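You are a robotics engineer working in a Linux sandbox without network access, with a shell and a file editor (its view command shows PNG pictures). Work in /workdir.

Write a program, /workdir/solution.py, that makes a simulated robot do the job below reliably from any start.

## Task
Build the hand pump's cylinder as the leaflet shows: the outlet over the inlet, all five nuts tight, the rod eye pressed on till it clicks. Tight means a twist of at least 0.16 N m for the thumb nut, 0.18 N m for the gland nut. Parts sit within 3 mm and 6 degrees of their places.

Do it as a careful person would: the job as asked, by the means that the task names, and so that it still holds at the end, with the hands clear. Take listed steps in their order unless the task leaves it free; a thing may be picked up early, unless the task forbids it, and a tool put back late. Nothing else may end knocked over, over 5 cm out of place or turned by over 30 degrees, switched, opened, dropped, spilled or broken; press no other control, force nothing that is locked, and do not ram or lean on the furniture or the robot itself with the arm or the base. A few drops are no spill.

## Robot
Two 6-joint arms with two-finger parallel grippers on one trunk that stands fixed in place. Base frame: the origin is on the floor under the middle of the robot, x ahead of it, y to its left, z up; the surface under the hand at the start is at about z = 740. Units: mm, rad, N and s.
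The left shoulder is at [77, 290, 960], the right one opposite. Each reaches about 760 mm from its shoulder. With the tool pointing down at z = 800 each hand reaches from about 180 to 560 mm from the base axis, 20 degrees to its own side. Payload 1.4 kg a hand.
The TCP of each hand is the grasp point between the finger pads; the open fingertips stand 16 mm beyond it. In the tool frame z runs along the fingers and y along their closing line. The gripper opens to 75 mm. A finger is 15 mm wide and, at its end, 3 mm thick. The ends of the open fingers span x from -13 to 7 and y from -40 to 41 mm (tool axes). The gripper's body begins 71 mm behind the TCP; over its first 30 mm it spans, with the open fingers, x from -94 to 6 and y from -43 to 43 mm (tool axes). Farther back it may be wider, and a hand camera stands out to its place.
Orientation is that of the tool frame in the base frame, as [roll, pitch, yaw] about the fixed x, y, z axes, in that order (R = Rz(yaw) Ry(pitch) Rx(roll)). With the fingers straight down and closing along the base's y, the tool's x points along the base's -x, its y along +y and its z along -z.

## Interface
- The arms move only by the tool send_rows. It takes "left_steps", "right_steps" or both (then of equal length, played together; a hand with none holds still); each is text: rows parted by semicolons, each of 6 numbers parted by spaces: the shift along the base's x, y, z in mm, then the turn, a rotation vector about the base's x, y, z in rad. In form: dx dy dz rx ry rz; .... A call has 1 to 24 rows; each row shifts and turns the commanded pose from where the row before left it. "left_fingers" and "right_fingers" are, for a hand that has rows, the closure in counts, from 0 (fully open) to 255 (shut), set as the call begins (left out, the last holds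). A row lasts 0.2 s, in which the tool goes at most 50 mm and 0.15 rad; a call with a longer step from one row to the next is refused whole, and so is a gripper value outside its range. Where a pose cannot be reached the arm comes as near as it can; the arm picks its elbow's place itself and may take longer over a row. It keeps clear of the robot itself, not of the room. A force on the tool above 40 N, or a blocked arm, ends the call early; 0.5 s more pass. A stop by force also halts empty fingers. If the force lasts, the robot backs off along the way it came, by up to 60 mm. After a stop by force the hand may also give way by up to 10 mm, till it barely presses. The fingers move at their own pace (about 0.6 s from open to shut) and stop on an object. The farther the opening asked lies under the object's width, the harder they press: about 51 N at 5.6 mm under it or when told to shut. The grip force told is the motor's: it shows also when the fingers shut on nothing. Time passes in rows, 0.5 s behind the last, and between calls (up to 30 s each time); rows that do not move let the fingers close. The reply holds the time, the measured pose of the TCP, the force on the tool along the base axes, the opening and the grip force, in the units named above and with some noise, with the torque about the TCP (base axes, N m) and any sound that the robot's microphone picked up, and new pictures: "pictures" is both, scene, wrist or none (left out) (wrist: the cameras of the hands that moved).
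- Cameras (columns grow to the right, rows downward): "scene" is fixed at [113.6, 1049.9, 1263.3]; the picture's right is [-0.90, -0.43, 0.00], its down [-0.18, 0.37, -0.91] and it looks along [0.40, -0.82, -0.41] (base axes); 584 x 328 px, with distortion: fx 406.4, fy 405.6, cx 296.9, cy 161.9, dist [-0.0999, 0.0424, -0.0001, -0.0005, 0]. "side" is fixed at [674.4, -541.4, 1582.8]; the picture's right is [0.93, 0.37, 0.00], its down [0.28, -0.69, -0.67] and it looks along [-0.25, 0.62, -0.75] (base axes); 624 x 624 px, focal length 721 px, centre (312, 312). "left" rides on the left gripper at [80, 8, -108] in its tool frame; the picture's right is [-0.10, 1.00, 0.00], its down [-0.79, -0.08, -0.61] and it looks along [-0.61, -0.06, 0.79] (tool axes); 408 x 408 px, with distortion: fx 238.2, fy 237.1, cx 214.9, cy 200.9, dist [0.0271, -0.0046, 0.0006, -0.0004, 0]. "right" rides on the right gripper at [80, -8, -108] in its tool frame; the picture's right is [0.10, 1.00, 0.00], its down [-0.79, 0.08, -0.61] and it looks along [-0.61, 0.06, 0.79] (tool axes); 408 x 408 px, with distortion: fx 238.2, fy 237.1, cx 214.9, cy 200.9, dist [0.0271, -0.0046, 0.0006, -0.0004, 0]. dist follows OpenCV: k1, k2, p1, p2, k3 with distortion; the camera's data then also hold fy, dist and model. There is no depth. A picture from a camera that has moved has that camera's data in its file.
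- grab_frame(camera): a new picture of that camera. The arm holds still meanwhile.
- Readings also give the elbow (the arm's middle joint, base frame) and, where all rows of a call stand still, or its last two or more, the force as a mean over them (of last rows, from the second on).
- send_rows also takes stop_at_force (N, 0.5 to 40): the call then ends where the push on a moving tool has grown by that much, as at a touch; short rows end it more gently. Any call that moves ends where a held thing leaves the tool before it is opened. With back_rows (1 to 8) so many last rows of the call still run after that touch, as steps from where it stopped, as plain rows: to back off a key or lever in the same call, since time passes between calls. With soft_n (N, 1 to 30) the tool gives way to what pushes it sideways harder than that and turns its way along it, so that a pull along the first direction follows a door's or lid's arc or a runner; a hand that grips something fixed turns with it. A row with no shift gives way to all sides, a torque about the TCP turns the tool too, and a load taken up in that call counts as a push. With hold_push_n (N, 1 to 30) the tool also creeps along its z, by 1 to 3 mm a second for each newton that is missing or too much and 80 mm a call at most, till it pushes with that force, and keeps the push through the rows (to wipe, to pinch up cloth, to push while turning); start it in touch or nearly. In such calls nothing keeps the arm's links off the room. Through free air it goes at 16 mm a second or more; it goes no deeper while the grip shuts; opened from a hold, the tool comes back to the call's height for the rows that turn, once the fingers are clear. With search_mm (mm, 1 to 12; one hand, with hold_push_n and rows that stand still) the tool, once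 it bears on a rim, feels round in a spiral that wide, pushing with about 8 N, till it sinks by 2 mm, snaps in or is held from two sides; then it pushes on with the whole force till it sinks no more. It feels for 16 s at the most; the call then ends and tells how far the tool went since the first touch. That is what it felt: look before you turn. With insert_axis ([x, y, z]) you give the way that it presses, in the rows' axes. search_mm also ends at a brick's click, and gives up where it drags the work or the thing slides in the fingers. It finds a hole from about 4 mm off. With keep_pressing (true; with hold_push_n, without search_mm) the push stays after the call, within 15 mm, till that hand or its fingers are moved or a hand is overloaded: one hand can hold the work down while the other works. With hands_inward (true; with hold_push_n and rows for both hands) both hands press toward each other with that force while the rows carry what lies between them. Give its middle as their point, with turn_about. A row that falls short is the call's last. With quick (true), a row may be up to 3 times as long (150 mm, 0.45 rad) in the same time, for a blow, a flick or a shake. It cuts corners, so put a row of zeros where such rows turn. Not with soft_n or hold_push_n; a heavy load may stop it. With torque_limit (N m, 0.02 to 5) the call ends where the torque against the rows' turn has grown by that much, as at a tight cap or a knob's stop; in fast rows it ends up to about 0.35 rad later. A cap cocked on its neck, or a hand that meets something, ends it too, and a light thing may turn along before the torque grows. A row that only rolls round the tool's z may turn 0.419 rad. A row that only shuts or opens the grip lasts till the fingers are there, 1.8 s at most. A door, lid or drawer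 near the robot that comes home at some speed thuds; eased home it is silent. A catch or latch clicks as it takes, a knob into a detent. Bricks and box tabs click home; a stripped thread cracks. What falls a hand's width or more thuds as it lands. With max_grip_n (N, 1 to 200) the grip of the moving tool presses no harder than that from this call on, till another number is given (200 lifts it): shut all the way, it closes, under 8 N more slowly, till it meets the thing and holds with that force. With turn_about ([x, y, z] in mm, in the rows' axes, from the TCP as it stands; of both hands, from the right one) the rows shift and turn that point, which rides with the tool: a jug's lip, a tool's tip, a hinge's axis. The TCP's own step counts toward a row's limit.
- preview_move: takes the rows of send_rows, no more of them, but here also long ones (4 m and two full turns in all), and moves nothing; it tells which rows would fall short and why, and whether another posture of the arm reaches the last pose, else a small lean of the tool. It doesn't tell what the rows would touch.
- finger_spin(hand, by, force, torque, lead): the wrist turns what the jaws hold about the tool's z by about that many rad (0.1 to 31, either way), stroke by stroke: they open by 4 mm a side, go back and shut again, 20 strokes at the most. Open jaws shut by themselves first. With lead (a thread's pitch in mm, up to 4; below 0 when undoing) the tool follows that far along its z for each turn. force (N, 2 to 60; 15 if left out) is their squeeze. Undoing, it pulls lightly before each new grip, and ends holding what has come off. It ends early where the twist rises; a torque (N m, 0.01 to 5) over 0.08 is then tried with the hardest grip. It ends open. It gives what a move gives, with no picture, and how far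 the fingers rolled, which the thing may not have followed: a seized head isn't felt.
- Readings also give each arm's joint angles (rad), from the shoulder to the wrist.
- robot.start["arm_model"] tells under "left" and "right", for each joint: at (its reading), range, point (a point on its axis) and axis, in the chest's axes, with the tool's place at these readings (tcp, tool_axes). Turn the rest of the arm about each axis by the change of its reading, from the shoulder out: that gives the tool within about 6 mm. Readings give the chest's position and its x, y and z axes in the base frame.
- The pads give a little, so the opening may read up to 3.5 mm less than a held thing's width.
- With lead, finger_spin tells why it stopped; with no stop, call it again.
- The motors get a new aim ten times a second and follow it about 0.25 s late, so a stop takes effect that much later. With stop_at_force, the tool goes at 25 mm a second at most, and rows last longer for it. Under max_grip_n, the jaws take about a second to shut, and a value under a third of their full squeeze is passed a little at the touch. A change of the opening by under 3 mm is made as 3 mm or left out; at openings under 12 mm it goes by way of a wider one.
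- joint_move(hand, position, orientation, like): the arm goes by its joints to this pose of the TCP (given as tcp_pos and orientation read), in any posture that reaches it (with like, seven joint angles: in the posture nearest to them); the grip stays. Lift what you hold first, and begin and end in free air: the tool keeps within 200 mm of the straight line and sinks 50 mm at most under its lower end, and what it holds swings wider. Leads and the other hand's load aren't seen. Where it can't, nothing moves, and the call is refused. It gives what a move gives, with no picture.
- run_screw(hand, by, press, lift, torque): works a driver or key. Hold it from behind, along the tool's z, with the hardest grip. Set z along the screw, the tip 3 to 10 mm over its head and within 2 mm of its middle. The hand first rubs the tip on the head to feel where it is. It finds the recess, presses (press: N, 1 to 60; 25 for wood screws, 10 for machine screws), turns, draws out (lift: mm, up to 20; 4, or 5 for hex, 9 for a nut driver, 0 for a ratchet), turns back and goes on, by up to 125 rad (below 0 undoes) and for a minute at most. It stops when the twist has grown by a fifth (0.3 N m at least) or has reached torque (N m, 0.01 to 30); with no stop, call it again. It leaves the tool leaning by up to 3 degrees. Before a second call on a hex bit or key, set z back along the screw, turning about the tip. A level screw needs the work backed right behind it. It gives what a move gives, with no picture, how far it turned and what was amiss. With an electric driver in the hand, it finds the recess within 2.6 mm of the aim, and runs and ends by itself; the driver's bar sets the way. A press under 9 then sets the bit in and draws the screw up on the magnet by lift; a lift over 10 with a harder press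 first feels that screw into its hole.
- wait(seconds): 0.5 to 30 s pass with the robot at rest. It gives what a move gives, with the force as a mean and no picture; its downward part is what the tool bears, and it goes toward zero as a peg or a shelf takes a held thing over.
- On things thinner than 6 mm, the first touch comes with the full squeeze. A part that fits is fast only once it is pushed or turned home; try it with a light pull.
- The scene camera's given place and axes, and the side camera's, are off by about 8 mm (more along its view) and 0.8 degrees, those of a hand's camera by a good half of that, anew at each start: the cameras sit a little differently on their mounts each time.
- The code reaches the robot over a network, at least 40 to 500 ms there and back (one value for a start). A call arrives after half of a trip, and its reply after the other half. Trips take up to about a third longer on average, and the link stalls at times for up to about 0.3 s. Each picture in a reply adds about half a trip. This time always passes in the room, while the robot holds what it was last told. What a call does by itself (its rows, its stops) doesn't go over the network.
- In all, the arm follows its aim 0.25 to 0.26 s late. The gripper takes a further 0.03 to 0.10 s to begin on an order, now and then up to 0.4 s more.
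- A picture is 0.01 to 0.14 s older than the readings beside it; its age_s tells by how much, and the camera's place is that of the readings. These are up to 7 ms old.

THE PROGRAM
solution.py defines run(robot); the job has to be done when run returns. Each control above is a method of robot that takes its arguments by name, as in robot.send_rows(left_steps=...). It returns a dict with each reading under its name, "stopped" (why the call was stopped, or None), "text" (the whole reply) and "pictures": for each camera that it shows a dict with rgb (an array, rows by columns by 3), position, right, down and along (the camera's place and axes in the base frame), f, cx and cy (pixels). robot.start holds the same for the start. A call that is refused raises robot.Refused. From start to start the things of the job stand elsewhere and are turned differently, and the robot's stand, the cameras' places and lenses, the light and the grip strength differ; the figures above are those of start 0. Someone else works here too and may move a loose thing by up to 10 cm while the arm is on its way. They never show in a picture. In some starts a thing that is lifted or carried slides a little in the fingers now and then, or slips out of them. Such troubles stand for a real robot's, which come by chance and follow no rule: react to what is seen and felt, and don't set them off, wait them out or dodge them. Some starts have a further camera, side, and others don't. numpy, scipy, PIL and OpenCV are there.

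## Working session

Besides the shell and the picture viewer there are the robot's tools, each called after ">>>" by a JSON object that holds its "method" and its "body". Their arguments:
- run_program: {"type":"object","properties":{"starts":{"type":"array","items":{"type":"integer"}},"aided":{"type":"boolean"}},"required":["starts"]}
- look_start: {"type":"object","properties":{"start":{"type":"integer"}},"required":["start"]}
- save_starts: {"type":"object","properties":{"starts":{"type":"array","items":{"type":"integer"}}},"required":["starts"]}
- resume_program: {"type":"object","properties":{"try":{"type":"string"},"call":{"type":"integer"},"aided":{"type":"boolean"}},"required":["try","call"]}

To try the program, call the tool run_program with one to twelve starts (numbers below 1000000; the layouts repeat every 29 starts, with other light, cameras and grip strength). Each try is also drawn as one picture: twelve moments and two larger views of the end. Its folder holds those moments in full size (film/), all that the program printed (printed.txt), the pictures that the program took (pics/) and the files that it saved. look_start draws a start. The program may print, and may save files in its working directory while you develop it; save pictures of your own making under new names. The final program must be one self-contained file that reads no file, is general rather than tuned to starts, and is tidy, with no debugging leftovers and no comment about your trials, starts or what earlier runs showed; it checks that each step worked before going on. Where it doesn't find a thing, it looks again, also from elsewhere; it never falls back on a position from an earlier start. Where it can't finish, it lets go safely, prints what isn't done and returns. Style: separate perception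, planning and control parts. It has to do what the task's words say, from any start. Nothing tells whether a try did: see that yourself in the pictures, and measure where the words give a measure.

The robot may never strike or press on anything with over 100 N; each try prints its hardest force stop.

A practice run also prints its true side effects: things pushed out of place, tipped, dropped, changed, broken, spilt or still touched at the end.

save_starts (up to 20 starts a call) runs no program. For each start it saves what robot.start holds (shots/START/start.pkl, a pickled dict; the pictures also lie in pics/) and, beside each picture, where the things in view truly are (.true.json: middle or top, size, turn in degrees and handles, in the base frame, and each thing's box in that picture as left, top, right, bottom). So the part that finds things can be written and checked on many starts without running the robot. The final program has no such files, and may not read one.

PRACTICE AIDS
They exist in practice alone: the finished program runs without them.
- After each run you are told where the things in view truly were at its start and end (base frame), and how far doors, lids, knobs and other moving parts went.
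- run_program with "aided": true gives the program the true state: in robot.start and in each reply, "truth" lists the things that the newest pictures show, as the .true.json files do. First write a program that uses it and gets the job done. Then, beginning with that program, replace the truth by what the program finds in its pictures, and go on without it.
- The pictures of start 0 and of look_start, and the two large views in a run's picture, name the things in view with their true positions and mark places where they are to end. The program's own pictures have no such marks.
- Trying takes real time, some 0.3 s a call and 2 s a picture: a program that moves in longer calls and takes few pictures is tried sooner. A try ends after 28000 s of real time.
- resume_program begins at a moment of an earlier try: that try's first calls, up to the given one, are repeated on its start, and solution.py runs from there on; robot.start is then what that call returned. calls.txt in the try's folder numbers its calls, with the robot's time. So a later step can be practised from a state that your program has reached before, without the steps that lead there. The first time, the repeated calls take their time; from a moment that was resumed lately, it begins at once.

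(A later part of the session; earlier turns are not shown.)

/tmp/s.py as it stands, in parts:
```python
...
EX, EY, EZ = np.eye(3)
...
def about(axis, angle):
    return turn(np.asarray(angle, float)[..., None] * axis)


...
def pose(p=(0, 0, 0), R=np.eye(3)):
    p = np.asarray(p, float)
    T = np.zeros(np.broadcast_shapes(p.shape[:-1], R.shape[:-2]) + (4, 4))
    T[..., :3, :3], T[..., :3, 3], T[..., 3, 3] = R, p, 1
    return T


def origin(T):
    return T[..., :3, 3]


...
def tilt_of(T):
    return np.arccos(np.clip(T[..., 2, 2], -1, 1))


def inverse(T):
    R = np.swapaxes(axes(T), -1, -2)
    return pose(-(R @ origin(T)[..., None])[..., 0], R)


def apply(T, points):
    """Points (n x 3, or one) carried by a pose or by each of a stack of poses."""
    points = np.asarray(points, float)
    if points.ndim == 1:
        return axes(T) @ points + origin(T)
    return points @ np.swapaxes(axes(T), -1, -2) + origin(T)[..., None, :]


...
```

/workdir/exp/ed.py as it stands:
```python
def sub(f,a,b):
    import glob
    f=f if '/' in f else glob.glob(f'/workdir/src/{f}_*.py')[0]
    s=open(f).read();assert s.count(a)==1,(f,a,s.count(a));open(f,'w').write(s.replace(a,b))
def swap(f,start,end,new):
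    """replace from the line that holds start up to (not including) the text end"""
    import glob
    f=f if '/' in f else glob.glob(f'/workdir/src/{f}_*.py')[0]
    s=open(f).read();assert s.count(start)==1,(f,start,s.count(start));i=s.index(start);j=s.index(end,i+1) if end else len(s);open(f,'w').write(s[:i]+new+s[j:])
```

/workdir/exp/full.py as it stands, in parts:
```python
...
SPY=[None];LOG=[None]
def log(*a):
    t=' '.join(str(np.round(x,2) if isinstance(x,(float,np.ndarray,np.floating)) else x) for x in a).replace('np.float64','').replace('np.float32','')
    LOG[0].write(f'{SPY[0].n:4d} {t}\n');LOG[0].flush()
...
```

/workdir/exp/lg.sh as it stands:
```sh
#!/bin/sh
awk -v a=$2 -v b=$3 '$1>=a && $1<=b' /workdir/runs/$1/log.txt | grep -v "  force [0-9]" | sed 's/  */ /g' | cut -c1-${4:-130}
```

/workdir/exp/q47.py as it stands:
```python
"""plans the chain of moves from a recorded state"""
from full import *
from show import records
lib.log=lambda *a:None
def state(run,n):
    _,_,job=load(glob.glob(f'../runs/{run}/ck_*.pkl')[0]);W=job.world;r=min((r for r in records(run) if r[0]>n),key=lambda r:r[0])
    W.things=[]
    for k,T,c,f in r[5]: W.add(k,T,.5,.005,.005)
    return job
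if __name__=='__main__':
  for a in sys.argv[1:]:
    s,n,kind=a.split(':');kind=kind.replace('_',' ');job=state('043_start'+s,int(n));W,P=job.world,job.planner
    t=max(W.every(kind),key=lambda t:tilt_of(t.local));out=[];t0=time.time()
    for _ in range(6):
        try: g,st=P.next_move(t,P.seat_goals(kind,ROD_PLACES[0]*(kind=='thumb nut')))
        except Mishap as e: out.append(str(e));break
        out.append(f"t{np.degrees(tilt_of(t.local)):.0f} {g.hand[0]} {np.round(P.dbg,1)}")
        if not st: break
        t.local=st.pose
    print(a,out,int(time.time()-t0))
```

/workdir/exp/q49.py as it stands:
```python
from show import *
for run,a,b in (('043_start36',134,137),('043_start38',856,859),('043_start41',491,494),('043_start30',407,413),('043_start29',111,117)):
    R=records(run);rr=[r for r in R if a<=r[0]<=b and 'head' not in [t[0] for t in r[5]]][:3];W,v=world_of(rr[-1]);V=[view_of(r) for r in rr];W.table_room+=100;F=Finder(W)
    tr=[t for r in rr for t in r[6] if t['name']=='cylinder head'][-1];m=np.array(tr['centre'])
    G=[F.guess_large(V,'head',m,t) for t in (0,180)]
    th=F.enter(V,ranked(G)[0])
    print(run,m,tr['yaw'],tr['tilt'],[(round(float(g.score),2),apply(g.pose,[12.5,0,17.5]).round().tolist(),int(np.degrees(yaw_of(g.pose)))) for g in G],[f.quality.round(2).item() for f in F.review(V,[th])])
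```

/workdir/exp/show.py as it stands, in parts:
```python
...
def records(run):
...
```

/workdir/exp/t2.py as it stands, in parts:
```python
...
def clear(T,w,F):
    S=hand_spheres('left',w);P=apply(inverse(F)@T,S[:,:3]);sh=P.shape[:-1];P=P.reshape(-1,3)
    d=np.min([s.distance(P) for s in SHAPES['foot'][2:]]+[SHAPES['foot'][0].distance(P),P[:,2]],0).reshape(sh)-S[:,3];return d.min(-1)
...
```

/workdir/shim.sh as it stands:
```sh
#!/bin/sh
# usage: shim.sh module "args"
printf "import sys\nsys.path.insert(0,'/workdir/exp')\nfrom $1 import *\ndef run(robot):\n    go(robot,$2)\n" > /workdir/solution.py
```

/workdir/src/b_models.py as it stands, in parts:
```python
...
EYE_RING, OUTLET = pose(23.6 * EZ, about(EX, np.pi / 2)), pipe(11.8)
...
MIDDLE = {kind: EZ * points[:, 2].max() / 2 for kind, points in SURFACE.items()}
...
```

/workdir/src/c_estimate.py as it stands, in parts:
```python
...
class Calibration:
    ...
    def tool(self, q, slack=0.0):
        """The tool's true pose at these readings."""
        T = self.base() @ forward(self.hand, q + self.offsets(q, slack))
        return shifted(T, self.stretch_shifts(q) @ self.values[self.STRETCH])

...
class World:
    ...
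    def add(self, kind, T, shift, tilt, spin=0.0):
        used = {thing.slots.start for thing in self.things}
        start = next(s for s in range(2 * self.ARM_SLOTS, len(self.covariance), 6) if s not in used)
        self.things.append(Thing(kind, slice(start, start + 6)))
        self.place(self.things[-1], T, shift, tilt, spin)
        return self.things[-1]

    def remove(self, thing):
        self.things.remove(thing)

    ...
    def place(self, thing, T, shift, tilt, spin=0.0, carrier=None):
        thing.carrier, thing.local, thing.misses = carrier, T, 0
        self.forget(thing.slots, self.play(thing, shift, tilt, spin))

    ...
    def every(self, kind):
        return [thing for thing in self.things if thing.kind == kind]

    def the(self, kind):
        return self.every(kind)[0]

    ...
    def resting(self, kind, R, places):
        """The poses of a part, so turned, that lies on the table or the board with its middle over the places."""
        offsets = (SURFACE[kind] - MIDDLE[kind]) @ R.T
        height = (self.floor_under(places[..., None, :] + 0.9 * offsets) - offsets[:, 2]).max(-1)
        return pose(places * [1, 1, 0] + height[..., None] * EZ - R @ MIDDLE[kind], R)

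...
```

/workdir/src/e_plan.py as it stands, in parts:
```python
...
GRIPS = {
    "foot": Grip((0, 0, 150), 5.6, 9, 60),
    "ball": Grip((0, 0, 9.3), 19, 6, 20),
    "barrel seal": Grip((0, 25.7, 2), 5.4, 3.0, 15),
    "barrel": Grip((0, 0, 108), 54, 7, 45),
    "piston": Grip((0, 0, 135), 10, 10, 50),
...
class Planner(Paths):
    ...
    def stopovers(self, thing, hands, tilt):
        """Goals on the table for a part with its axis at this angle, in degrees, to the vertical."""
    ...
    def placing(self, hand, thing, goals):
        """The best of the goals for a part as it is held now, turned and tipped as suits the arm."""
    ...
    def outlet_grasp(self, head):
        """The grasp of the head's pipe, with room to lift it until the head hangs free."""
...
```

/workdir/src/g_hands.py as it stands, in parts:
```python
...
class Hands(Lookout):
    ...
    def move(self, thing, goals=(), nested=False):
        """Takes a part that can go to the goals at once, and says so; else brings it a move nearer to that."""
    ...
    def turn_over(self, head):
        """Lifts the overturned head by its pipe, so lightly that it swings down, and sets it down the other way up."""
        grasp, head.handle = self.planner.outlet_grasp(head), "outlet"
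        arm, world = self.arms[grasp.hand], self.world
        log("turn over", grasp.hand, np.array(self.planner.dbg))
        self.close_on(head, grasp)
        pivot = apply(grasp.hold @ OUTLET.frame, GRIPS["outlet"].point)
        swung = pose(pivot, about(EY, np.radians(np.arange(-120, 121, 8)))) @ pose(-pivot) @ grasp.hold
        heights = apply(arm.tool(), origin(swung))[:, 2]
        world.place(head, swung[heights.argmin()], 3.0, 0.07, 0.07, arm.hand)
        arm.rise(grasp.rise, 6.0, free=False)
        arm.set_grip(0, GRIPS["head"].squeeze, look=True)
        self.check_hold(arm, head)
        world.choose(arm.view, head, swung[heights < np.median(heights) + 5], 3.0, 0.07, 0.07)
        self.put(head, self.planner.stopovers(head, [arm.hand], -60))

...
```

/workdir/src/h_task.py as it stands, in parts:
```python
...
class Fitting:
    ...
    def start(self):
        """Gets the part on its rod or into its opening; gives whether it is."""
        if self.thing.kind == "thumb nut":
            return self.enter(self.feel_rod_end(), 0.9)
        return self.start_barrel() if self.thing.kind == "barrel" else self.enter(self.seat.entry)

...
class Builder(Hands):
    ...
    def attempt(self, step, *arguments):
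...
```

```bash
cd /workdir; cat src/f_control.py; sed -n 1,140p src/b_models.py
```

```text
# ======================================================================================
# Control: moving a soft arm whose joints stick
# ======================================================================================

STIFFNESS = np.array([80.0, 80.0, 80.0, 40.0, 10.0, 10.0])  # N m per rad between command and reading
SHAKE = np.array([0.009, 0.012, 0.014, 0.017, 0.018, 0.017])  # just enough to free each unloaded joint


def load_friction(hand, q):
    """By how much more each joint trails its command because of the weight that it bears."""
    return abs(gravity_torque(hand, q)) * [0, 0.15, 0.16, 0.2, 0.1, 0] / STIFFNESS


def read_pose(reply, hand):
    return pose(reply[hand + "_tcp_pos"], Rotation.from_euler("xyz", reply[hand + "_orientation"]).as_matrix())


def row_lengths(hand, q, speed, spin):
    """How many rows each step of a joint path takes at so many mm and rad a row."""
    T = forward(hand, q)
    turns = turn_vector(axes(T[1:]) @ np.swapaxes(axes(T[:-1]), -1, -2))
    return np.maximum(norm(np.diff(origin(T), axis=0)) / speed, norm(turns) / spin)


def paced(hand, corners, speed, spin=0.125):
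    """One set of joint angles a row along a path, easing out at its end."""
    q = np.vstack([np.linspace(a, b, 6, endpoint=False) for a, b in zip(corners, corners[1:])] + [corners[-1]])
    done = np.r_[0, np.cumsum(np.maximum(row_lengths(hand, q, speed, spin), norm(np.diff(q, axis=0)) / 0.2) + 1e-9)]
    left, step = [0.0], min(1.0, 2.5 / speed)
    while left[-1] + step < done[-1]:
        left.append(left[-1] + step)
        step = min(1.0, 2.5 * step)
    return np.stack([np.interp(done[-1] - np.array(left[::-1]), done, joint) for joint in q.T], -1)


class Arm:
    """Drives one arm. Each command leads the wanted joint angles by the friction learnt so far."""

    def __init__(self, robot, world, hand, adrift):
        self.robot, self.world, self.hand, self.model = robot, world, hand, world.arms[hand]
        self.adrift = adrift  # the hands whose commanded pose the robot has changed; both arms share it
        self.lead = np.array([[-6, -8, -8, -12, -13, -13], [6, 3, 5, 12, 13, 13]]) / 1000
        self.way, self.aim, self.view = np.ones(6), read_pose(robot.start, hand), None
        self.fits, self.heard = {}, ""
        self.take(robot.start)

    def take(self, reply):
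        measured = read_pose(reply, self.hand)
        if "commanded pose is now the measured" in reply.get("text", ""):
            self.aim = measured
            self.adrift.update(SIDE)
        q = joints_for(self.hand, measured, 1.0)
        self.lag = self.command() - q
        self.reply, self.width = reply, reply[self.hand + "_grip_width"]
        reading = Reading(q, np.tanh(self.lag / 0.005), self.width)
        self.world.note(self.hand, reading)
        if self.hand in (reply.get("pictures") or {}):
            self.view = View(self.hand, reply["pictures"][self.hand], reading)
            self.fits = self.world.observe(self.view)
        self.heard += "".join(line for line in reply.get("text", "").splitlines() if "heard" in line)

    def sees(self, thing):
        """Whether the last picture shows a thing; of the ball in its seat there is only the glint."""
        if thing.kind == "ball" and isinstance(thing.carrier, Thing):
            top = apply(thing.carrier.local, square(4, 0.5) + 40 * EZ)
            return self.world.shows(self.view, top.mean(0)) and self.view.glint(
                self.view.pixels(self.world.camera_of(self.view), top)) > 0.05
        return is_good(self.fits.get(thing), thing.kind)

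    def tool(self):
        return self.world.pose_of(self.hand)

    def joints(self):
        reading = self.world.readings[self.hand]
        return reading.joints + self.model.values[self.model.BACKLASH] * reading.slack

    def command(self):
        return joints_for(self.hand, self.aim, 1.0)

    def send(self, commands, opening=None, look=False, **options):
        """Sends joint commands, one a row; gives why the robot stopped, if it did."""
        commands = np.clip(commands, JOINT_LOW, JOINT_HIGH)
        commands[:, 2] = np.maximum(commands[:, 2], 0.3)
        poses, stride = [self.aim], 3 if options.get("quick") else 1
        for T in forward(self.hand, commands):
            step = motion_between(poses[-1], T)
            count = 1 + int(max(norm(step[:3]) / 49, norm(step[3:]) / 0.148) / stride)
            poses += list(nudged(poses[-1], np.arange(1, count + 1)[:, None] / count * step))
        if opening is not None:
            options[self.hand + "_fingers"] = int(np.clip(round(255 * (1 - opening / 75)), 0, 255))
        for first in range(1, len(poses), 24):
            rows, aim = [], self.aim
            for T in poses[first:first + 24]:
                step = motion_between(aim, T)  # the robot keeps 0.1 mm and 0.01 degree of each step
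                step = np.r_[step[:3].round(1), np.radians(np.degrees(step[3:]).round(2))]
                rows.append(" ".join(f"{value:.7f}" for value in step))
                aim = nudged(aim, step)
            pictures = "wrist" if look and first + 24 >= len(poses) else "none"
            reply = self.robot.send_rows(**{self.hand + "_steps": ";".join(rows)}, pictures=pictures, **options)
            self.aim = aim
            self.take(reply)
            stopped = reply["stopped"]
            if "out of reach" in reply["text"] or "force" in (stopped or ""):
                self.hold_here()
                stopped = stopped or "out of reach"
            if stopped:
                if look:
                    self.take(self.robot.send_rows(**{self.hand + "_steps": "0 0 0 0 0 0"}, pictures="wrist"))
                return stopped
        return None

    def hold_here(self):
        """Makes the measured pose the commanded one, after the robot has changed that by itself."""
        here = read_pose(self.reply, self.hand)
        with contextlib.suppress(self.robot.Refused):
            reply = self.robot.joint_move(hand=self.hand, position=list(origin(here)),
                                          orientation=list(self.reply[self.hand + "_orientation"]))
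            self.aim = here
            self.take(reply)
            self.adrift.discard(self.hand)

    def led(self, path):
        """The commands for a joint path, and how far each joint has run since it last reversed."""
        way, furthest, run, commands = self.way, self.joints(), np.zeros(6), []
        for q in path:
            ahead = (q - furthest) * way
            reverses = ahead < -0.002
            run = np.where(reverses, -ahead, run + np.maximum(ahead, 0))
            way, furthest = np.where(reverses, -way, way), np.where(reverses | (ahead > 0), q, furthest)
            lead = np.where(way > 0, self.lead[1], self.lead[0]) + way * load_friction(self.hand, q)
            commands.append(q + lead - self.model.values[self.model.BACKLASH] * way)
        self.way = way
        return np.array(commands), run

    def drive(self, path, free=True, look=False, force=0.0, **options):
        """Runs along a joint path, bearing down with a force. On a free way it learns the friction."""
        if self.hand in self.adrift:
            self.hold_here()
        commands, run = self.led(path)
        commands -= force * jacobian(self.hand, path[-1])[2] / 1000 / STIFFNESS
        stopped = self.send(np.vstack([commands] + [commands[-1:]] * int(look)), look=look, **options)
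        side, joint = (self.way > 0).astype(int), np.arange(6)
        surprise = self.lag - self.lead[side, joint] - self.way * load_friction(self.hand, path[-1])
        if free and not stopped and abs(surprise).max() < 0.025:
            self.lead[side, joint] += 0.3 * np.clip(surprise, -0.008, 0.008) * (run > 0.012)
        elif free:  #DBG
            log("    surprise", (surprise * 1000).round(), self.reply[self.hand + "_force"])
        return stopped

    def reachable(self, poses):
        """The joint angles for a row of poses; at a joint's limit the tool leans instead."""
        q = self.model.joints(np.asarray(poses))
        for k in np.flatnonzero(joint_room(q) < 0.005):
            q[k] = self.model.nearest_joints(poses[k], q[k - 1] if k else self.joints())
        return q

    def straight(self, T):
        motion = motion_between(self.tool(), T)
        steps = np.linspace(0, 1, 2 + int(norm(motion[:3]) / 8 + norm(motion[3:]) / 0.08))
        return self.reachable(nudged(self.tool(), steps[:, None] * motion))

    def line(self, T, speed=12.0, **options):
        return self.drive(paced(self.hand, self.straight(T), speed), **options)

    def rise(self, height, speed=12.0, **options):
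        """Goes straight up, and on again after one stop."""
        goal = shifted(self.tool(), height * EZ)
        return self.line(goal, speed, **options) and self.line(goal, speed, **options)

    def poise(self, T, onward, **options):
        """Comes to a pose with each joint already running the way that the move onward needs."""
        q, ahead = self.reachable([T, onward])
        ahead = ahead - q
        way = np.where(abs(ahead) > 0.006, np.sign(ahead), [1, 1, -1, 1, 1, 1])
        run_up = way * [0.013, 0.016, 0.016, 0.02, 0.024, 0.02]
        return self.drive(q - np.array([1, 1, 0.6, 0.25, 0])[:, None] * run_up, **options)

    def set_grip(self, opening, squeeze=None, look=False):
        options = {} if squeeze is None else {"max_grip_n": squeeze}
        if self.send(self.command()[None], opening, look, **options):  # a stop also halts the fingers
            self.send(self.command()[None], opening, look, **options)

    def press(self, poses, force, shake=0.0, **options):
        """Commands poses, one a row, with a force added, and shakes the joints so that they yield."""
        q = self.reachable(poses)
        push = jacobian(self.hand, q[-1])[:3].T @ force / 1000 / STIFFNESS
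        swing = (-1.0) ** np.arange(len(q))[:, None] * np.minimum(1, np.arange(len(q))[::-1] / 3)[:, None]
        self.way = np.where(push != 0, np.sign(push), self.way)
        swing = shake * swing * (SHAKE + load_friction(self.hand, q)) * [1, 1, -1, 1, 1, 1]
        return self.send(q + push + self.lead.mean(0) + swing, **options)


# ======================================================================================
# Models of the parts and of the hand
# ======================================================================================


def along_segment(a, b, step):
    """Evenly spread points on a segment, and its direction at each."""
    a, b = np.asarray(a, float), np.asarray(b, float)
    count = max(1, int(round(norm(b - a) / step)))
    return a + (np.arange(count)[:, None] + 0.5) / count * (b - a), np.tile(unit(b - a), (count, 1))


def joined(pieces):
    """One array of points and one of directions out of several such pairs."""
    pieces = list(pieces) + [(np.zeros((0, 3)), np.zeros((0, 3)))]
    return np.vstack([p[0] for p in pieces]), np.vstack([p[1] for p in pieces])


class Tube:
    """A cylinder, bored or solid, round the z axis of its frame."""

    def __init__(self, radius, low, high, bore=0.0, frame=pose(), opaque=True, rims=(True, True)):
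        self.radius, self.low, self.high, self.bore = radius, low, high, bore
        self.frame, self.into, self.opaque, self.rims = frame, inverse(frame), opaque, rims

    def edges(self, eye, step):
        """Points and directions of the outline that an eye at this place sees."""
        eye, pieces = apply(self.into, eye), []

        def rim(radius, z, whole):
            count = max(10, int(2 * np.pi * radius / step))
            angle = (np.arange(count) + 0.5) * 2 * np.pi / count
            out = np.c_[np.cos(angle), np.sin(angle), 0 * angle]
            out = out if whole else out[out @ eye > radius]
            pieces.append((radius * out + z * EZ, np.cross(EZ, out)))

        ends = (self.low, eye[2] < self.low), (self.high, eye[2] > self.high)
        for shown, (z, facing) in zip(self.rims, ends):
            if shown:
                rim(self.radius, z, facing or not self.opaque)
                if self.bore and facing:
                    rim(self.bore, z, True)
        if norm(eye[:2]) > 1.05 * self.radius and self.high > self.low:
            for sign in (1, -1):
                angle = np.arctan2(eye[1], eye[0]) + sign * np.arccos(self.radius / norm(eye[:2]))
                foot = self.radius * np.array([np.cos(angle), np.sin(angle), 0])
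                pieces.append(along_segment(foot + self.low * EZ, foot + self.high * EZ, step))
        points, directions = joined(pieces)
        return apply(self.frame, points), directions @ axes(self.frame).T

    def hides(self, points, eye, grow):
        """Which points this shape, grown by some mm, hides from the eye."""
        if not self.opaque or self.bore > 15 or self.high == self.low:
            return np.zeros(len(points), bool)
        p = apply(self.into, points)
        d = apply(self.into, eye) - p + 1e-9
        a = (d[:, :2] ** 2).sum(1)
        b = (p[:, :2] * d[:, :2]).sum(1) / a
        spread = b * b - ((p[:, :2] ** 2).sum(1) - (self.radius + grow) ** 2) / a
        half = np.sqrt(np.maximum(spread, 0))
        ends = (np.array([[self.low - grow], [self.high + grow]]) - p[:, 2]) / d[:, 2]
        enter = np.maximum(np.maximum(-b - half, ends.min(0)), 0)
        return (spread > 0) & (enter < np.minimum(np.minimum(half - b, ends.max(0)), 1))

    def distance(self, points):
        p = apply(self.into, points)
        r = norm(p[:, :2])
        across = np.maximum(r - self.radius, self.bore - r) if self.bore > 15 else r - self.radius
        d = np.stack([across, np.maximum(self.low - p[:, 2], p[:, 2] - self.high)], -1)
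        return norm(np.maximum(d, 0)) + np.minimum(d.max(-1), 0)

    def surface(self, step):
        count = max(6, int(2 * np.pi * self.radius / step))
        angle, z = np.meshgrid(np.arange(count) * 2 * np.pi / count,
                               np.linspace(self.low, self.high, 2 + int((self.high - self.low) / step)))
        points = np.stack([self.radius * np.cos(angle), self.radius * np.sin(angle), z], -1)
        return apply(self.frame, points.reshape(-1, 3))


class Ball:
    opaque = True

    def __init__(self, radius):
        self.radius, self.centre = radius, radius * EZ

    def edges(self, eye, step):
        sight, ratio = unit(eye - self.centre), min(self.radius / norm(eye - self.centre), 1)
        count = max(10, int(2 * np.pi * self.radius / step))
        out = about(sight, np.arange(count) * 2 * np.pi / count) @ unit(np.cross(sight, [0.3, 0.1, 0.01]))
        points = self.centre + self.radius * (ratio * sight + np.sqrt(1 - ratio ** 2) * out)
        return points, np.cross(sight, out)

    def hides(self, points, eye, grow):
        d = eye - points
        t = np.clip(((self.centre - points) * d).sum(1) / (d * d).sum(1), 0, 1)
        return norm(points + d * t[:, None] - self.centre) < self.radius + grow

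    def distance(self, points):
        return norm(points - self.centre) - self.radius

    def surface(self, step):
        ways = np.array([v for v in itertools.product((-1.0, 0.0, 1.0), repeat=3) if any(v)])
        return self.centre + self.radius * unit(ways)


class Solid:
    """A convex solid, given by its corners."""

    opaque = True

    def __init__(self, corners):
        self.corners = np.array(corners, float)
        self.planes = np.unique(ConvexHull(self.corners).equations.round(6), axis=0)
        on = abs(self.corners @ self.planes[:, :3].T + self.planes[:, 3]) < 1e-2
        self.ridges = [(i, j, on[i] & on[j]) for i, j in itertools.combinations(range(len(on)), 2)
                       if (on[i] & on[j]).sum() > 1]

    def edges(self, eye, step):
        facing = self.planes @ np.r_[eye, 1] > 0
        return joined(along_segment(self.corners[i], self.corners[j], step)
                      for i, j, faces in self.ridges if facing[faces].any())

    def hides(self, points, eye, grow):
        height = points @ self.planes[:, :3].T + self.planes[:, 3] - grow
        rate = (eye - points) @ self.planes[:, :3].T + 1e-9
        t = -height / rate
        return np.where(rate < 0, t, 0).max(1, initial=0) < np.where(rate > 0, t, 1).min(1, initial=1)

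    def distance(self, points):
        return (points @ self.planes[:, :3].T + self.planes[:, 3]).max(1)

    def surface(self, step):
        ridges = joined(along_segment(self.corners[i], self.corners[j], step) for i, j, _ in self.ridges)
        return np.vstack([self.corners, ridges[0]])


def block(xs, ys, zs):
    return Solid(list(itertools.product(xs, ys, zs)))
```

```bash
cd /workdir; export OMP_NUM_THREADS=1; python build.py /tmp/s.py; cd exp; cat lib.py | head -40; cat show.py | head -40; python q49.py
```

```text
unused local surface step
unused local edges eye
undefined set() long [] lines 2972
import sys,pickle,glob,time,json,os
for _f in sorted(glob.glob('/workdir/src/*.py')): exec(compile(open(_f).read(),_f,'exec'))
from PIL import Image
np.set_printoptions(precision=2,suppress=True,linewidth=170)
NAME={'valve ball':'ball','barrel seal':'barrel seal','clear barrel':'barrel','pump piston':'piston','valve disc':'disc','cylinder head':'head','gland seal':'gland seal','rubber buffer':'buffer','thumb nut':'thumb nut','gland nut':'gland nut','rod eye':'eye','cylinder foot':'foot','parts board':'board'}
def true_things(truth):
    out=[]
    for t in truth:
        k=NAME.get(t['name'])
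        if not k: continue
        T=pose([*t['centre'][:2],t['foot_top_z'][0]],about(EZ,np.radians(t['yaw'])))
        if k=='board': T[2,3]=740
        if k in('foot','head'): T=T@pose([-12.5,0,0])
        if not any(o[0]==k and norm(origin(o[1])-origin(T))<.1 for o in out): out.append((k,T,t))
    return out
def shot_truth(s): return true_things([t for f in glob.glob(f'/workdir/shots/{s}/pics/*.true.json') for t in json.load(open(f))['things']])
def sheet(ims,cols,name='/workdir/v/a.png'):
    h=max(i.shape[0] for i in ims);w=max(i.shape[1] for i in ims);W=np.zeros((h*((len(ims)+cols-1)//cols),w*cols,3),np.uint8)
    for i,im in enumerate(ims): W[(i//cols)*h:(i//cols)*h+im.shape[0],(i%cols)*w:(i%cols)*w+im.shape[1]]=im
    Image.fromarray(W).save(name)
def overlay(W,v,k=2,gamma=.7,fingers=True):
    im=cv2.resize((255*(v.rgb/255.)**gamma).astype(np.uint8),None,fx=k,fy=k,interpolation=cv2.INTER_CUBIC);cam=W.camera_of(v)
    for t in W.things+[v.hand]*fingers:
        o=W.outline(v,t.shapes if t!=v.hand else [FingerPair(v.reading.width)],W.pose_of(t),t)
        for u in v.pixels(cam,o.points): cv2.circle(im,tuple((((u+.5)*k-.5)*16).astype(int)),10,(0,255,0),-1,cv2.LINE_AA,4)
    return im
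def read_pose(o,h): return pose(o[h+'_tcp_pos'],Rotation.from_euler('xyz',o[h+'_orientation']).as_matrix())
def yaw_of(T): return np.arctan2(T[...,1,0],T[...,0,0])
"""show.py run call[:kind[:half]] ... : overlays of logged views"""
from lib import *
import lib
lib.log=lambda *a:None
def records(run):
    d=glob.glob(f'/workdir/runs/{run}*')[0] if not os.path.isdir(f'/workdir/runs/{run}') else f'/workdir/runs/{run}';R=[];f=open(d+'/views.pkl','rb')
    while True:
        try: R.append(pickle.load(f))
        except Exception: break
    out=[]
    for h in SIDE:
        P=sorted(glob.glob(d+f'/pics/*_{h}.png'),key=lambda p:int(os.path.basename(p).split('_')[0]));Q=[r for r in R if r[1]==h]
        out+=[r+(p,) for r,p in zip(Q[::-1],P[::-1])]
    return sorted(out,key=lambda r:r[0])
def view_of(r): return View(r[1],dict(r[2],rgb=np.array(Image.open(r[-1]).convert('RGB'))),Reading(*r[3]))
def world_of(r):
    W=World(MOUNTS);v=view_of(r)
    for h in SIDE: W.readings[h]=v.reading;W.arms[h].values=np.r_[r[4][h],0,0][:38];W.arms[h].last_joints=v.reading.joints
    W.covariance*=.001
    for k,T,c,f in r[5]:
        t=W.add(k,T,.5,.005,.005);t.fit=f
        if c==r[1]: W.place(t,inverse(W.pose_of(c))@T,.5,.01,.01,c)
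    return W,v
if __name__=='__main__':
    R=records(sys.argv[1]);ims=[]
    for a in sys.argv[2:]:
        raw=a.endswith('r') and a[-2] in ':0123456789';a=(a[:-1] if raw else a).split(':');r=min(R,key=lambda r:abs(r[0]-int(a[0])));W,v=world_of(r)
        if len(a)>1 and a[1] and not W.every(a[1].replace('_',' ')): W,v=world_of(r[:5]+(next(x for x in R if x[0]>r[0] and a[1].replace('_',' ') in [t[0] for t in x[5]])[5],)+r[6:])
        if len(a)>1 and a[1]:
            half=int(a[2]) if len(a)>2 and a[2] else 50;k=max(1,200//half);cam=W.camera_of(v)
            th=min(W.every(a[1].replace('_',' ')),key=lambda t:norm(W.middle_of(t)-origin(W.pose_of(v.hand))));u=np.clip(v.pixels(cam,W.middle_of(th)).astype(int),half,408-half)
            if raw: W.things=[]
            im=overlay(W,v,k,fingers=not raw)[(u[1]-half)*k:(u[1]+half)*k,(u[0]-half)*k:(u[0]+half)*k].copy()
        else:
            if raw: W.things=[]
            im=overlay(W,v,1,fingers=not raw)
        cv2.putText(im,str(r[0]),(3,14),0,.5,(255,255,0));ims.append(im)
    sheet(ims,min(4,len(ims)))
043_start36 [560. 164. 757.] -128.0 180 [(0.24, [566.0, 172.0, 758.0], -127), (0.45, [564.0, 168.0, 758.0], -128)] [0.75, 0.7, 0.78]
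043_start38 [327. 513. 757.] -169.0 180 [(0.23, [326.0, 513.0, 758.0], -167), (0.5, [325.0, 513.0, 758.0], -168)] [0.82, 0.83, 0.78]
043_start41 [490. 234. 757.] -67.0 180 [(0.27, [497.0, 229.0, 758.0], -65), (0.38, [488.0, 234.0, 758.0], -66)] [0.71, 0.67, 0.77]
043_start30 [561. 187. 757.] -33.0 0 [(0.51, [560.0, 189.0, 758.0], -33), (0.09, [712.0, 10.0, 758.0], -140)] [0.8, 0.77, 0.81]
043_start29 [343. 375. 757.] 108.0 0 [(0.52, [343.0, 370.0, 758.0], 105), (0.07, [190.0, 367.0, 758.0], 3)] [0.82, 0.91, 0.89]
```

```bash
cd /workdir; sed -n 140,271p src/b_models.py; ls runs/043_start36 runs/045_start76
```

```text
def ring(radius, z, place=(0, 0, 0)):
    """The rim of a hole in a flat face."""
    return Tube(radius, z, z, frame=pose(place), opaque=False, rims=(False, True))


def pipe(height):
    return Tube(5.6, 45, 70, frame=pose(height * EZ, about(EY, np.pi / 2)), rims=(False, True))


# Each part's frame lies in the middle of its underside, with z up as it is built in.
# The pipes of the foot and of the head point along x.
ROD_PLACES = np.array([[34.0, 34, 0], [-34, 34, 0], [-34, -34, 0], [34, -34, 0]])
PLATE_TOP, BOSS_TOP, ROD_TOP, PISTON_TOP, HEAD_PLATE, BOARD_TOP = 22.9, 44.0, 168.0, 206.5, 18.8, 12.0
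EYE_RING, OUTLET = pose(23.6 * EZ, about(EX, np.pi / 2)), pipe(11.8)
SHAPES = {
    "foot": [block((-44.5, 44.5), (-44.5, 44.5), (0.5, PLATE_TOP)), Tube(22.5, PLATE_TOP, 42.5), pipe(13.0),
             Tube(20.9, 42.5, BOSS_TOP, 10.0, rims=(False, True))]
    + [Tube(2.8, PLATE_TOP, ROD_TOP, frame=pose(place)) for place in ROD_PLACES],
    "ball": [Ball(9.2)],
    "barrel seal": [Tube(28.4, 0, 4, 23.0)],
    "barrel": [Tube(26.7, 0, 115, 23.0, opaque=False)],
    "piston": [Tube(22.4, 0, 15), Tube(4.7, 15, 163)],
    "disc": [Tube(19.0, 0, 4, 5.5)],
    "head": [block((-45, 45), (-45, 45), (5, HEAD_PLATE)), Tube(9.8, HEAD_PLATE, 35, 5.6), Tube(22.3, 0, 5, 14.9),
             OUTLET] + [ring(4.0, z, place) for place in ROD_PLACES for z in (5, HEAD_PLATE)],
    "thumb nut": [Tube(11.1, 4, 14, 2.9), Tube(6.5, 0, 4, 2.9, rims=(True, False))],
    "gland seal": [Tube(9.8, 0, 5, 5.6)],
    "gland nut": [Tube(14.4, 0, 17), ring(5.2, 17), ring(11.1, 0)],
    "buffer": [Tube(11.8, 0, 10, 5.2)],
    "eye": [Tube(9.0, 0, 14.3), Tube(8.1, -4.4, 4.4, 3.8, frame=EYE_RING), ring(5.0, 0)],
    "lump": [Tube(16.0, 0, 18)],  # stands in for a small part that is taken anyhow
    "board": [block((-115, 115), (-95, 95), (0, BOARD_TOP))],
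}
PARTS = ["foot", "head", "piston", "barrel", "ball", "barrel seal", "disc", "gland seal", "gland nut", "buffer",
         "eye"] + 4 * ["thumb nut"]
LARGE, SEALS = PARTS[:4], ("barrel seal", "disc", "gland seal")
NUTS = ("thumb nut", "gland nut")
TWO_WAY = SEALS + ("barrel", "buffer")  # alike at both ends
SNUG = ("barrel", "gland seal")  # it takes a firm push to learn whether these are in line
DRIVES = {"barrel": ("barrel seal", PLATE_TOP), "gland nut": ("gland seal", 173.0)}  # what a part takes down, how far
KEYED, DROPPED = ("foot", "head"), ("ball", "barrel seal")  # not round; let go above their places
# The angles between a part's axis and the vertical at which it rests on a flat top.
RESTS = {"barrel": (0, 90), "piston": (0, 97), "buffer": (0, 90), "thumb nut": (0, 90, 180),
         "gland nut": (0, 90, 180), "eye": (0, 90)}
# The least and the most of a part's two tints and of its brightness against its surroundings.
COLOURS = {"ball": ((0, 0, -0.7), (0.15, 0.3, 0.1)), "barrel seal": ((0.7, 0, -0.4), (1.3, 0.35, 0.7)),
           "disc": ((-0.8, -0.9, -0.3), (-0.3, -0.4, 0.7)), "gland seal": ((-1.1, 0.3, -0.7), (-0.25, 0.8, 0.3)),
           "buffer": ((-0.1, -0.1, -2.2), (0.15, 0.2, -0.8)), "thumb nut": ((0.15, 0.65, -1), (0.5, 1.7, 0.7)),
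           "gland nut": ((0, -0.05, -0.8), (0.2, 0.5, 0.5)), "eye": ((0.2, 0.9, -0.2), (0.4, 2.2, 0.6)),
           "barrel": ((-0.1, -0.05, -0.3), (-0.02, 0.08, 0.05))}
# The heights of a part's underside over the foot's: where it is clear above the pump, where it meets an
# opening or a rod's end, where it is let go and where it then rests. Then the hardest push that it gets,
# and the price of holding it at a slant.
Seat = namedtuple("Seat", "above entry release rest push slant")
SEATS = {
    "ball": Seat(185, 0, 50, 23, 0, 0),
    "barrel seal": Seat(185, 0, 120, 37, 0, 8),
    "barrel": Seat(185, BOSS_TOP, 27, 27, 28, 4),
    "piston": Seat(185, 142, 44.8, 44.8, 14, 4.5),
    "disc": Seat(222, PISTON_TOP, 185, 60, 6, 5),
    "head": Seat(222, PISTON_TOP - 5, 138.5, 138, 11, 4),
    "thumb nut": Seat(184, ROD_TOP, 164, 164, 3, 5),
    "gland seal": Seat(222, PISTON_TOP, 177, 177, 25, 6),
    "gland nut": Seat(222, 193, 169.5, 169.5, 16, 5),
    "buffer": Seat(222, PISTON_TOP, 183, 181, 8, 6),
    "eye": Seat(222, PISTON_TOP, 196, 196, 30, 8),
}
# How the barrel's seal may come to lie: level round the boss, askew round it, or hanging on its top.
SEAL_POSES = [pose(z * EZ) for z in range(24, 42, 3)] + [
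    pose(R=about(EZ, np.radians(azimuth))) @ pose([x, 0, z], about(EY, tilt))
    for x, z, tilt, step in ((0, 31, 0.2, 45), (0, 36, 0.2, 45), (4.5, 39, 0.55, 20), (9, 39, 0.56, 20))
    for azimuth in range(0, 360, step)]
LEAFLET_WIDTH, LEAFLET_SECTION = 420.0, ((-6, 0), (92, 270), (200, 0))
SURFACE = {kind: np.vstack([shape.surface(7.0) for shape in shapes]) for kind, shapes in SHAPES.items()}
MIDDLE = {kind: EZ * points[:, 2].max() / 2 for kind, points in SURFACE.items()}


def end_for_end(kind, T):
    return T @ pose(2 * MIDDLE[kind], about(EX, np.pi))


# A finger's section at each level z of the tool frame: x of its back and front, and its thickness.
FINGER = np.array([[16.0, -6, 5, 2.7], [2, -18.6, 5, 5.2], [-11, -30, 5, 7.6],
                   [-40, -58, 5.3, 19.5], [-55, -88, 6, 24]])
# The line of a finger that its own camera sees against the background; y counts from the pad.
FINGER_LINE = np.array([[-47.0, 2.0, -29.6], [-18.6, 0.15, 1.9], [-5.6, 0.1, 15.8], [4.3, 0.15, 16.1],
                        [4.95, 2.7, 16.5], [5.1, 7.6, -11.3], [5.3, 22.3, -47.2]])
FINGER_SOLIDS = [Solid([(x, y, z) for z, back, front, thick in FINGER[i:i + 2]
                        for x in (back, front) for y in (0, thick)]) for i in range(len(FINGER) - 1)]
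PADS = 11 * EZ  # where the fingers bear on a part
PALM = block((-94, 7), (-70, 70), (-110, -55))
MOUNTS = {"left": pose([79.3, 7.8, -108.1], turn(np.array([-0.4965, -0.5472, 1.6017]))),
          "right": pose([79.3, -9.0, -108.0], turn(np.array([-0.5336, -0.4836, 1.4156])))}


@lru_cache(maxsize=None)
def hand_spheres(hand, width):
    """The hand as spheres in the tool frame: rows of x, y, z and radius."""
    rows = []
    for z in np.r_[16:-12:-4.0, -15:-56:-5.0]:
        back, front, thick = (np.interp(-z, -FINGER[:, 0], FINGER[:, k]) for k in (1, 2, 3))
        xs, ys = np.linspace(back, front, int((front - back) / 5) + 2), np.linspace(0, thick, int(thick / 4.5) + 2)
        rows += [(x, side * (width / 2 + y), z, 0) for x in xs for y in ys for side in (1, -1)
                 if x in (back, front) or y in (0, thick)]
    half = max(46, width / 2 + 25)
    rows += [(x, y, z, 6) for x in np.linspace(-88, 0, 11) for y in np.linspace(6 - half, half - 6, 11)
             for z in (-62, -76, -90) if z == -62 or x in (-88, 0) or abs(y) > half - 7]
    rows += [(-45, 0, z, 34) for z in (-105, -130, -155, -180)]
    rows += [(x, 8 * SIDE[hand], -122, 9) for x in range(0, 70, 12)] + [(83, 8 * SIDE[hand], -116, 17)]
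    return np.array(rows, float)


class FingerPair:
    """Both fingers at some opening, as the hand's own camera sees them."""

    def __init__(self, width):
        self.width = width

    def edges(self, eye, step):
        lines = [(FINGER_LINE + EY * self.width / 2) * [1, side, 1] for side in (1, -1)]
        return joined(along_segment(a, b, step / 3 if norm(b - a) < 13 else step)
                      for line in lines for a, b in zip(line, line[1:]))

    def hides(self, points, eye, grow):
        hidden = PALM.hides(points, eye, grow)
        for side, solid in itertools.product((1, -1), FINGER_SOLIDS):
            mirror, gap = np.array([1, side, 1]), EY * self.width / 2
            hidden |= solid.hides(points * mirror - gap, eye * mirror - gap, grow)
        return hidden

runs/043_start36:
calls.txt
ck_64.pkl
film
film.png
log.txt
pics
printed.txt
solution.py
views.pkl

runs/045_start76:
calls.txt
film
film.png
pics
printed.txt
solution.py
```

```bash
cd /workdir/exp; export OMP_NUM_THREADS=1; ./lg.sh 043_start36 120 140 160; cat > q50.py <<'E'
from q47 import *
from show import view_of
for run,a,b in (('043_start36',134,137),('043_start38',856,859),('043_start41',491,494)):
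    R=records(run);rr=[r for r in R if a<=r[0]<=b and 'head' not in [t[0] for t in r[5]]][:3]
    job=state(run,rr[-1][0]-1);W,P=job.world,job.planner
    tr=[t for r in rr for t in r[6] if t['name']=='cylinder head'][-1];m=np.array(tr['centre'])
    for dy in (0,90,180,270):
        for t in W.every('head'): W.remove(t)
        Rm=about(EZ,np.radians(tr['yaw']+dy))@about(EX,np.pi);T=W.resting('head',Rm,m-12.5*about(EZ,np.radians(tr['yaw']))@EX)
        head=W.add('head',T,.5,.005,.005);t0=time.time()
        try:
            g=P.outlet_grasp(head);d=np.array(P.dbg);head.handle='outlet';tool=T@inverse(g.hold)
            pivot = apply(g.hold @ OUTLET.frame, GRIPS["outlet"].point)
            swung = pose(pivot, about(EY, np.radians(np.arange(-120, 121, 8)))) @ pose(-pivot) @ g.hold
            heights = apply(tool, origin(swung))[:, 2]
            W.place(head, swung[heights.argmin()], 3.0, 0.07, 0.07, g.hand)
            hang=np.degrees(tilt_of(tool@head.local))
            goal=P.placing(g.hand,head,P.stopovers(head,[g.hand],-60))
            print(run,dy,g.hand,d,'hang',hang,'put',P.dbg,origin(goal.pose),goal.rise,'toolz',(goal.pose@inverse(head.local))[:3,2],int(time.time()-t0))
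        except Mishap as e: print(run,dy,e,P.dbg)
E
python q50.py
```

```text
 122 put [-1.21 0.87 0.48 -0. 0. 0. ]
 124 ===== head
 124 move head left [ 1.99 10. 0.16] from [417.86 312.29 739.94] 0 to None
 125 hover head ((0.8), (2.3), 317)
 127 miss [-0.55 1.27 0.02] 0
 128 width 20.0
 129 held ((0.86), (1.1), 341) [-0.47 0.12 -0.05 -0.01 0. -0. ] 20.0
 131 DROP head [431.86 213.96 928.45] 166.55
 132 [132] heard: thud
 133 !! the head DROPPED.
 137 large head 0.24 [574. 182. 740.]
 139 move head left [ 2.55 20. 0.11] from [573.11 177.46 740.86] 0 to None
 140 hover head ((0.48), (12.8), 292)
043_start36 0 left [ 1.13 70.   -0.  ] hang 76.00000000017914 put -1.356990824819192 [454.   428.84 776.47] 77.07177826485474 toolz [-0.   -0.07 -1.  ] 0
043_start36 90 left [  1.57 122.    -0.  ] hang 76.00000000020043 put -1.7229516768866244 [438.84 444.   776.47] 77.07177826485474 toolz [ 0.74  0.   -0.67] 0
043_start36 180 no way to turn the head over (np.float64(inf), np.float64(0.0), np.float64(-1.000088900579476e-12))
043_start36 270 left [  1.18 -57.     0.  ] hang 76.0000000001386 put -1.8906769500113876 [469.16 444.   776.47] 77.07177826485474 toolz [ 0.29 -0.   -0.96] 0
043_start38 0 left [  1.31 -57.     0.  ] hang 76.0000000001386 put -1.936723184737121 [368.72 490.72 776.47] 77.07177826485474 toolz [ 0.21  0.21 -0.96] 0
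043_start38 90 left [ 0.84 80.   -0.  ] hang 76.00000000018301 put -1.951211102298436 [347.28 469.28 776.47] 77.07177826485474 toolz [ 0.07  0.07 -0.99] 0
043_start38 180 left [  1.36 110.    -0.  ] hang 76.00000000019584 put -1.8433732597456967 [347.28 469.28 776.47] 77.07177826485474 toolz [ 0.42  0.42 -0.81] 0
043_start38 270 left [ 0.51 90.   -0.  ] hang 76.00000000018723 put -1.9219379235749803 [347.28 469.28 776.47] 77.07177826485474 toolz [ 0.19  0.19 -0.96] 0
043_start41 0 left [  1.02 110.    -0.  ] hang 76.00000000019584 put -1.9431081116271116 [491.28 673.28 776.47] 77.07177826485474 toolz [ 0.42  0.42 -0.81] 0
043_start41 90 left [  0.86 110.    -0.  ] hang 76.00000000019584 put -1.943108111627096 [491.28 673.28 776.47] 77.07177826485474 toolz [ 0.42  0.42 -0.81] 0
043_start41 180 left [ 1.07 80.   -0.  ] hang 76.00000000018301 put -1.9653197517341139 [378.84 348.   776.47] 77.07177826485474 toolz [ 0.1   0.   -0.99] 0
043_start41 270 left [  2.79 -57.    -0.34] hang 91.41402132127477 put -1.8603128584426725 [404.72 337.28 776.47] 77.07177826485474 toolz [ 0.24  0.06 -0.97] 0
```

```bash
cd /workdir/exp; export OMP_NUM_THREADS=1; PYTHONPATH=. python - <<'E'
from ed import *
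sub('g','heights = apply(arm.tool(), origin(swung))[:, 2]','heights = apply(arm.tool() @ swung, MIDDLE["head"])[:, 2]')
E
grep -n "def apply" -A8 ../src/a_geometry.py; grep -n "def choose" -A22 ../src/c_estimate.py; grep -n "def place" -A22 ../src/c_estimate.py;  grep -n "def resting" -A10 ../src/c_estimate.py
```

```text
101:def apply(T, points):
102-    """Points (n x 3, or one) carried by a pose or by each of a stack of poses."""
103-    points = np.asarray(points, float)
104-    if points.ndim == 1:
105-        return axes(T) @ points + origin(T)
106-    return points @ np.swapaxes(axes(T), -1, -2) + origin(T)[..., None, :]
107-
108-
109-def shifted(T, shift):
494:    def choose(self, view, thing, poses, shift, tilt, spin=0.0):
495-        """Sets a thing to the best fit near any of these poses on its carrier, if one is good."""
496-        carrier, before = self.pose_of(thing.carrier), thing.local
497-        self.place(thing, before, shift, tilt, spin, thing.carrier)
498-        G, blur = self.spread(view, thing)
499-        fits = [(self.match(view, thing.shapes, carrier @ T, G @ self.covariance @ G.T + blur, thing, 1), T)
500-                for T in poses]
501-        fits = [(fit, T) for fit, T in fits if is_good(fit, thing.kind)]
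502-        if fits:
503-            fit, T = max(fits, key=lambda pair: pair[0].quality - 0.004 * pair[0].surprise)
504-            thing.local = inverse(carrier) @ nudged(carrier @ T, fit.motion)
505-            log("   chose", fit.quality, fit.surprise, origin(thing.local), np.degrees(tilt_of(thing.local)), thing.local[:2, 2])
506-
507-    def reverse(self, view, thing):
508-        """Turns a loose thing end for end if a view shows it better so; gives whether it did."""
509-        G, blur = self.spread(view, thing)
510-        spread = G @ self.covariance @ G.T + blur + variances(0.8, 0.02, 0.02)
511-        poses = thing.local, end_for_end(thing.kind, thing.local)
512-        fits = [self.match(view, thing.shapes, T, spread, thing) for T in poses]
513-        better = all(fits) and fits[1].quality > fits[0].quality + 0.04
514-        thing.local = poses[int(better)]
515-        return better
516-
308:    def place(self, thing, T, shift, tilt, spin=0.0, carrier=None):
309-        thing.carrier, thing.local, thing.misses = carrier, T, 0
310-        self.forget(thing.slots, self.play(thing, shift, tilt, spin))
311-
312-    def loosen(self, thing, shift, tilt=0.0, spin=0.0):
313-        self.covariance[thing.slots, thing.slots] += self.play(thing, shift, tilt, spin)
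314-
315-    def every(self, kind):
316-        return [thing for thing in self.things if thing.kind == kind]
317-
318-    def the(self, kind):
319-        return self.every(kind)[0]
320-
321-    def held_by(self, hand):
322-        return [thing for thing in self.things if thing.carrier == hand]
323-
324-    def loose(self):
325-        """The parts that lie about and are still to be built in."""
326-        return [thing for thing in self.held_by(None) if thing.kind not in ("board", "foot")]
327-
328-    def missing(self):
329-        return [kind for kind in dict.fromkeys(PARTS) if len(self.every(kind)) < PARTS.count(kind)]
330-
360:    def resting(self, kind, R, places):
361-        """The poses of a part, so turned, that lies on the table or the board with its middle over the places."""
362-        offsets = (SURFACE[kind] - MIDDLE[kind]) @ R.T
363-        height = (self.floor_under(places[..., None, :] + 0.9 * offsets) - offsets[:, 2]).max(-1)
364-        return pose(places * [1, 1, 0] + height[..., None] * EZ - R @ MIDDLE[kind], R)
365-
366-    def note(self, hand, reading):
367-        """Takes a new reading; what was learnt of an arm's local error fades as it moves on."""
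368-        arm, self.readings[hand] = self.arms[hand], reading
369-        keep = np.exp(-0.05 - norm(reading.joints - arm.last_joints) / 0.8)
370-        local = np.arange(arm.slots.start, arm.slots.stop)[arm.PASSING]
```

```bash
cd /workdir/exp; export OMP_NUM_THREADS=1; cat > k6.py <<'E'
"""turns the head upside down on purpose and lets the builder recover"""
from full import *
import full
class GiveUp(BaseException): pass
def hook(job):
    W,P=job.world,job.planner;spy=SPY[0];R=np.random.default_rng(int(abs(spy.start['left_tcp_pos'][1])*10));out=[];notes=[]
    def say(*a):
        log('!!',*a);notes.append(str(a[0]))
        if len(notes)>7 or spy.n>230: raise GiveUp
    lib.print=say;job.place_foot=lambda:None;stop=P.stopovers
    try:
      while spy.n<165:
        log('===== flip');head=W.the('head');notes.clear()
        P.stopovers=lambda t,h,tilt:[g._replace(price=R.uniform(0,3)) for g in stop(t,h,-120)]
        try: job.turn_over(head)
        except Mishap as e: log('flip',e)
        P.stopovers=stop;n0=spy.n;log('===== recover')
        try:
            job.attempt(lambda:None);t=[t for k,_,t in spy.truth if k=='head'];t0=t and t[0]['tilt'];e0=int(np.degrees(tilt_of(W.the('head').local)))
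            def step():
                for _ in range(3):
                    h=W.the('head')
                    if tilt_of(h.local)<1: return
                    job.move(h)
            job.attempt(step);t=[t for k,_,t in spy.truth if k=='head']
            out.append(f"@{n0} {t0}/{e0} -> {t and t[0]['tilt']} in {spy.n-n0} m{len(notes)}")
        except (GiveUp,Mishap): out.append(f'@{n0} FAIL {notes[-2:]}');break
    finally: print('; '.join(out))
def go(robot,**k): full.go(robot,hook=hook,**k)
E
cd ..; ./shim.sh k6 "last=99"
```

```text
(no output)
```

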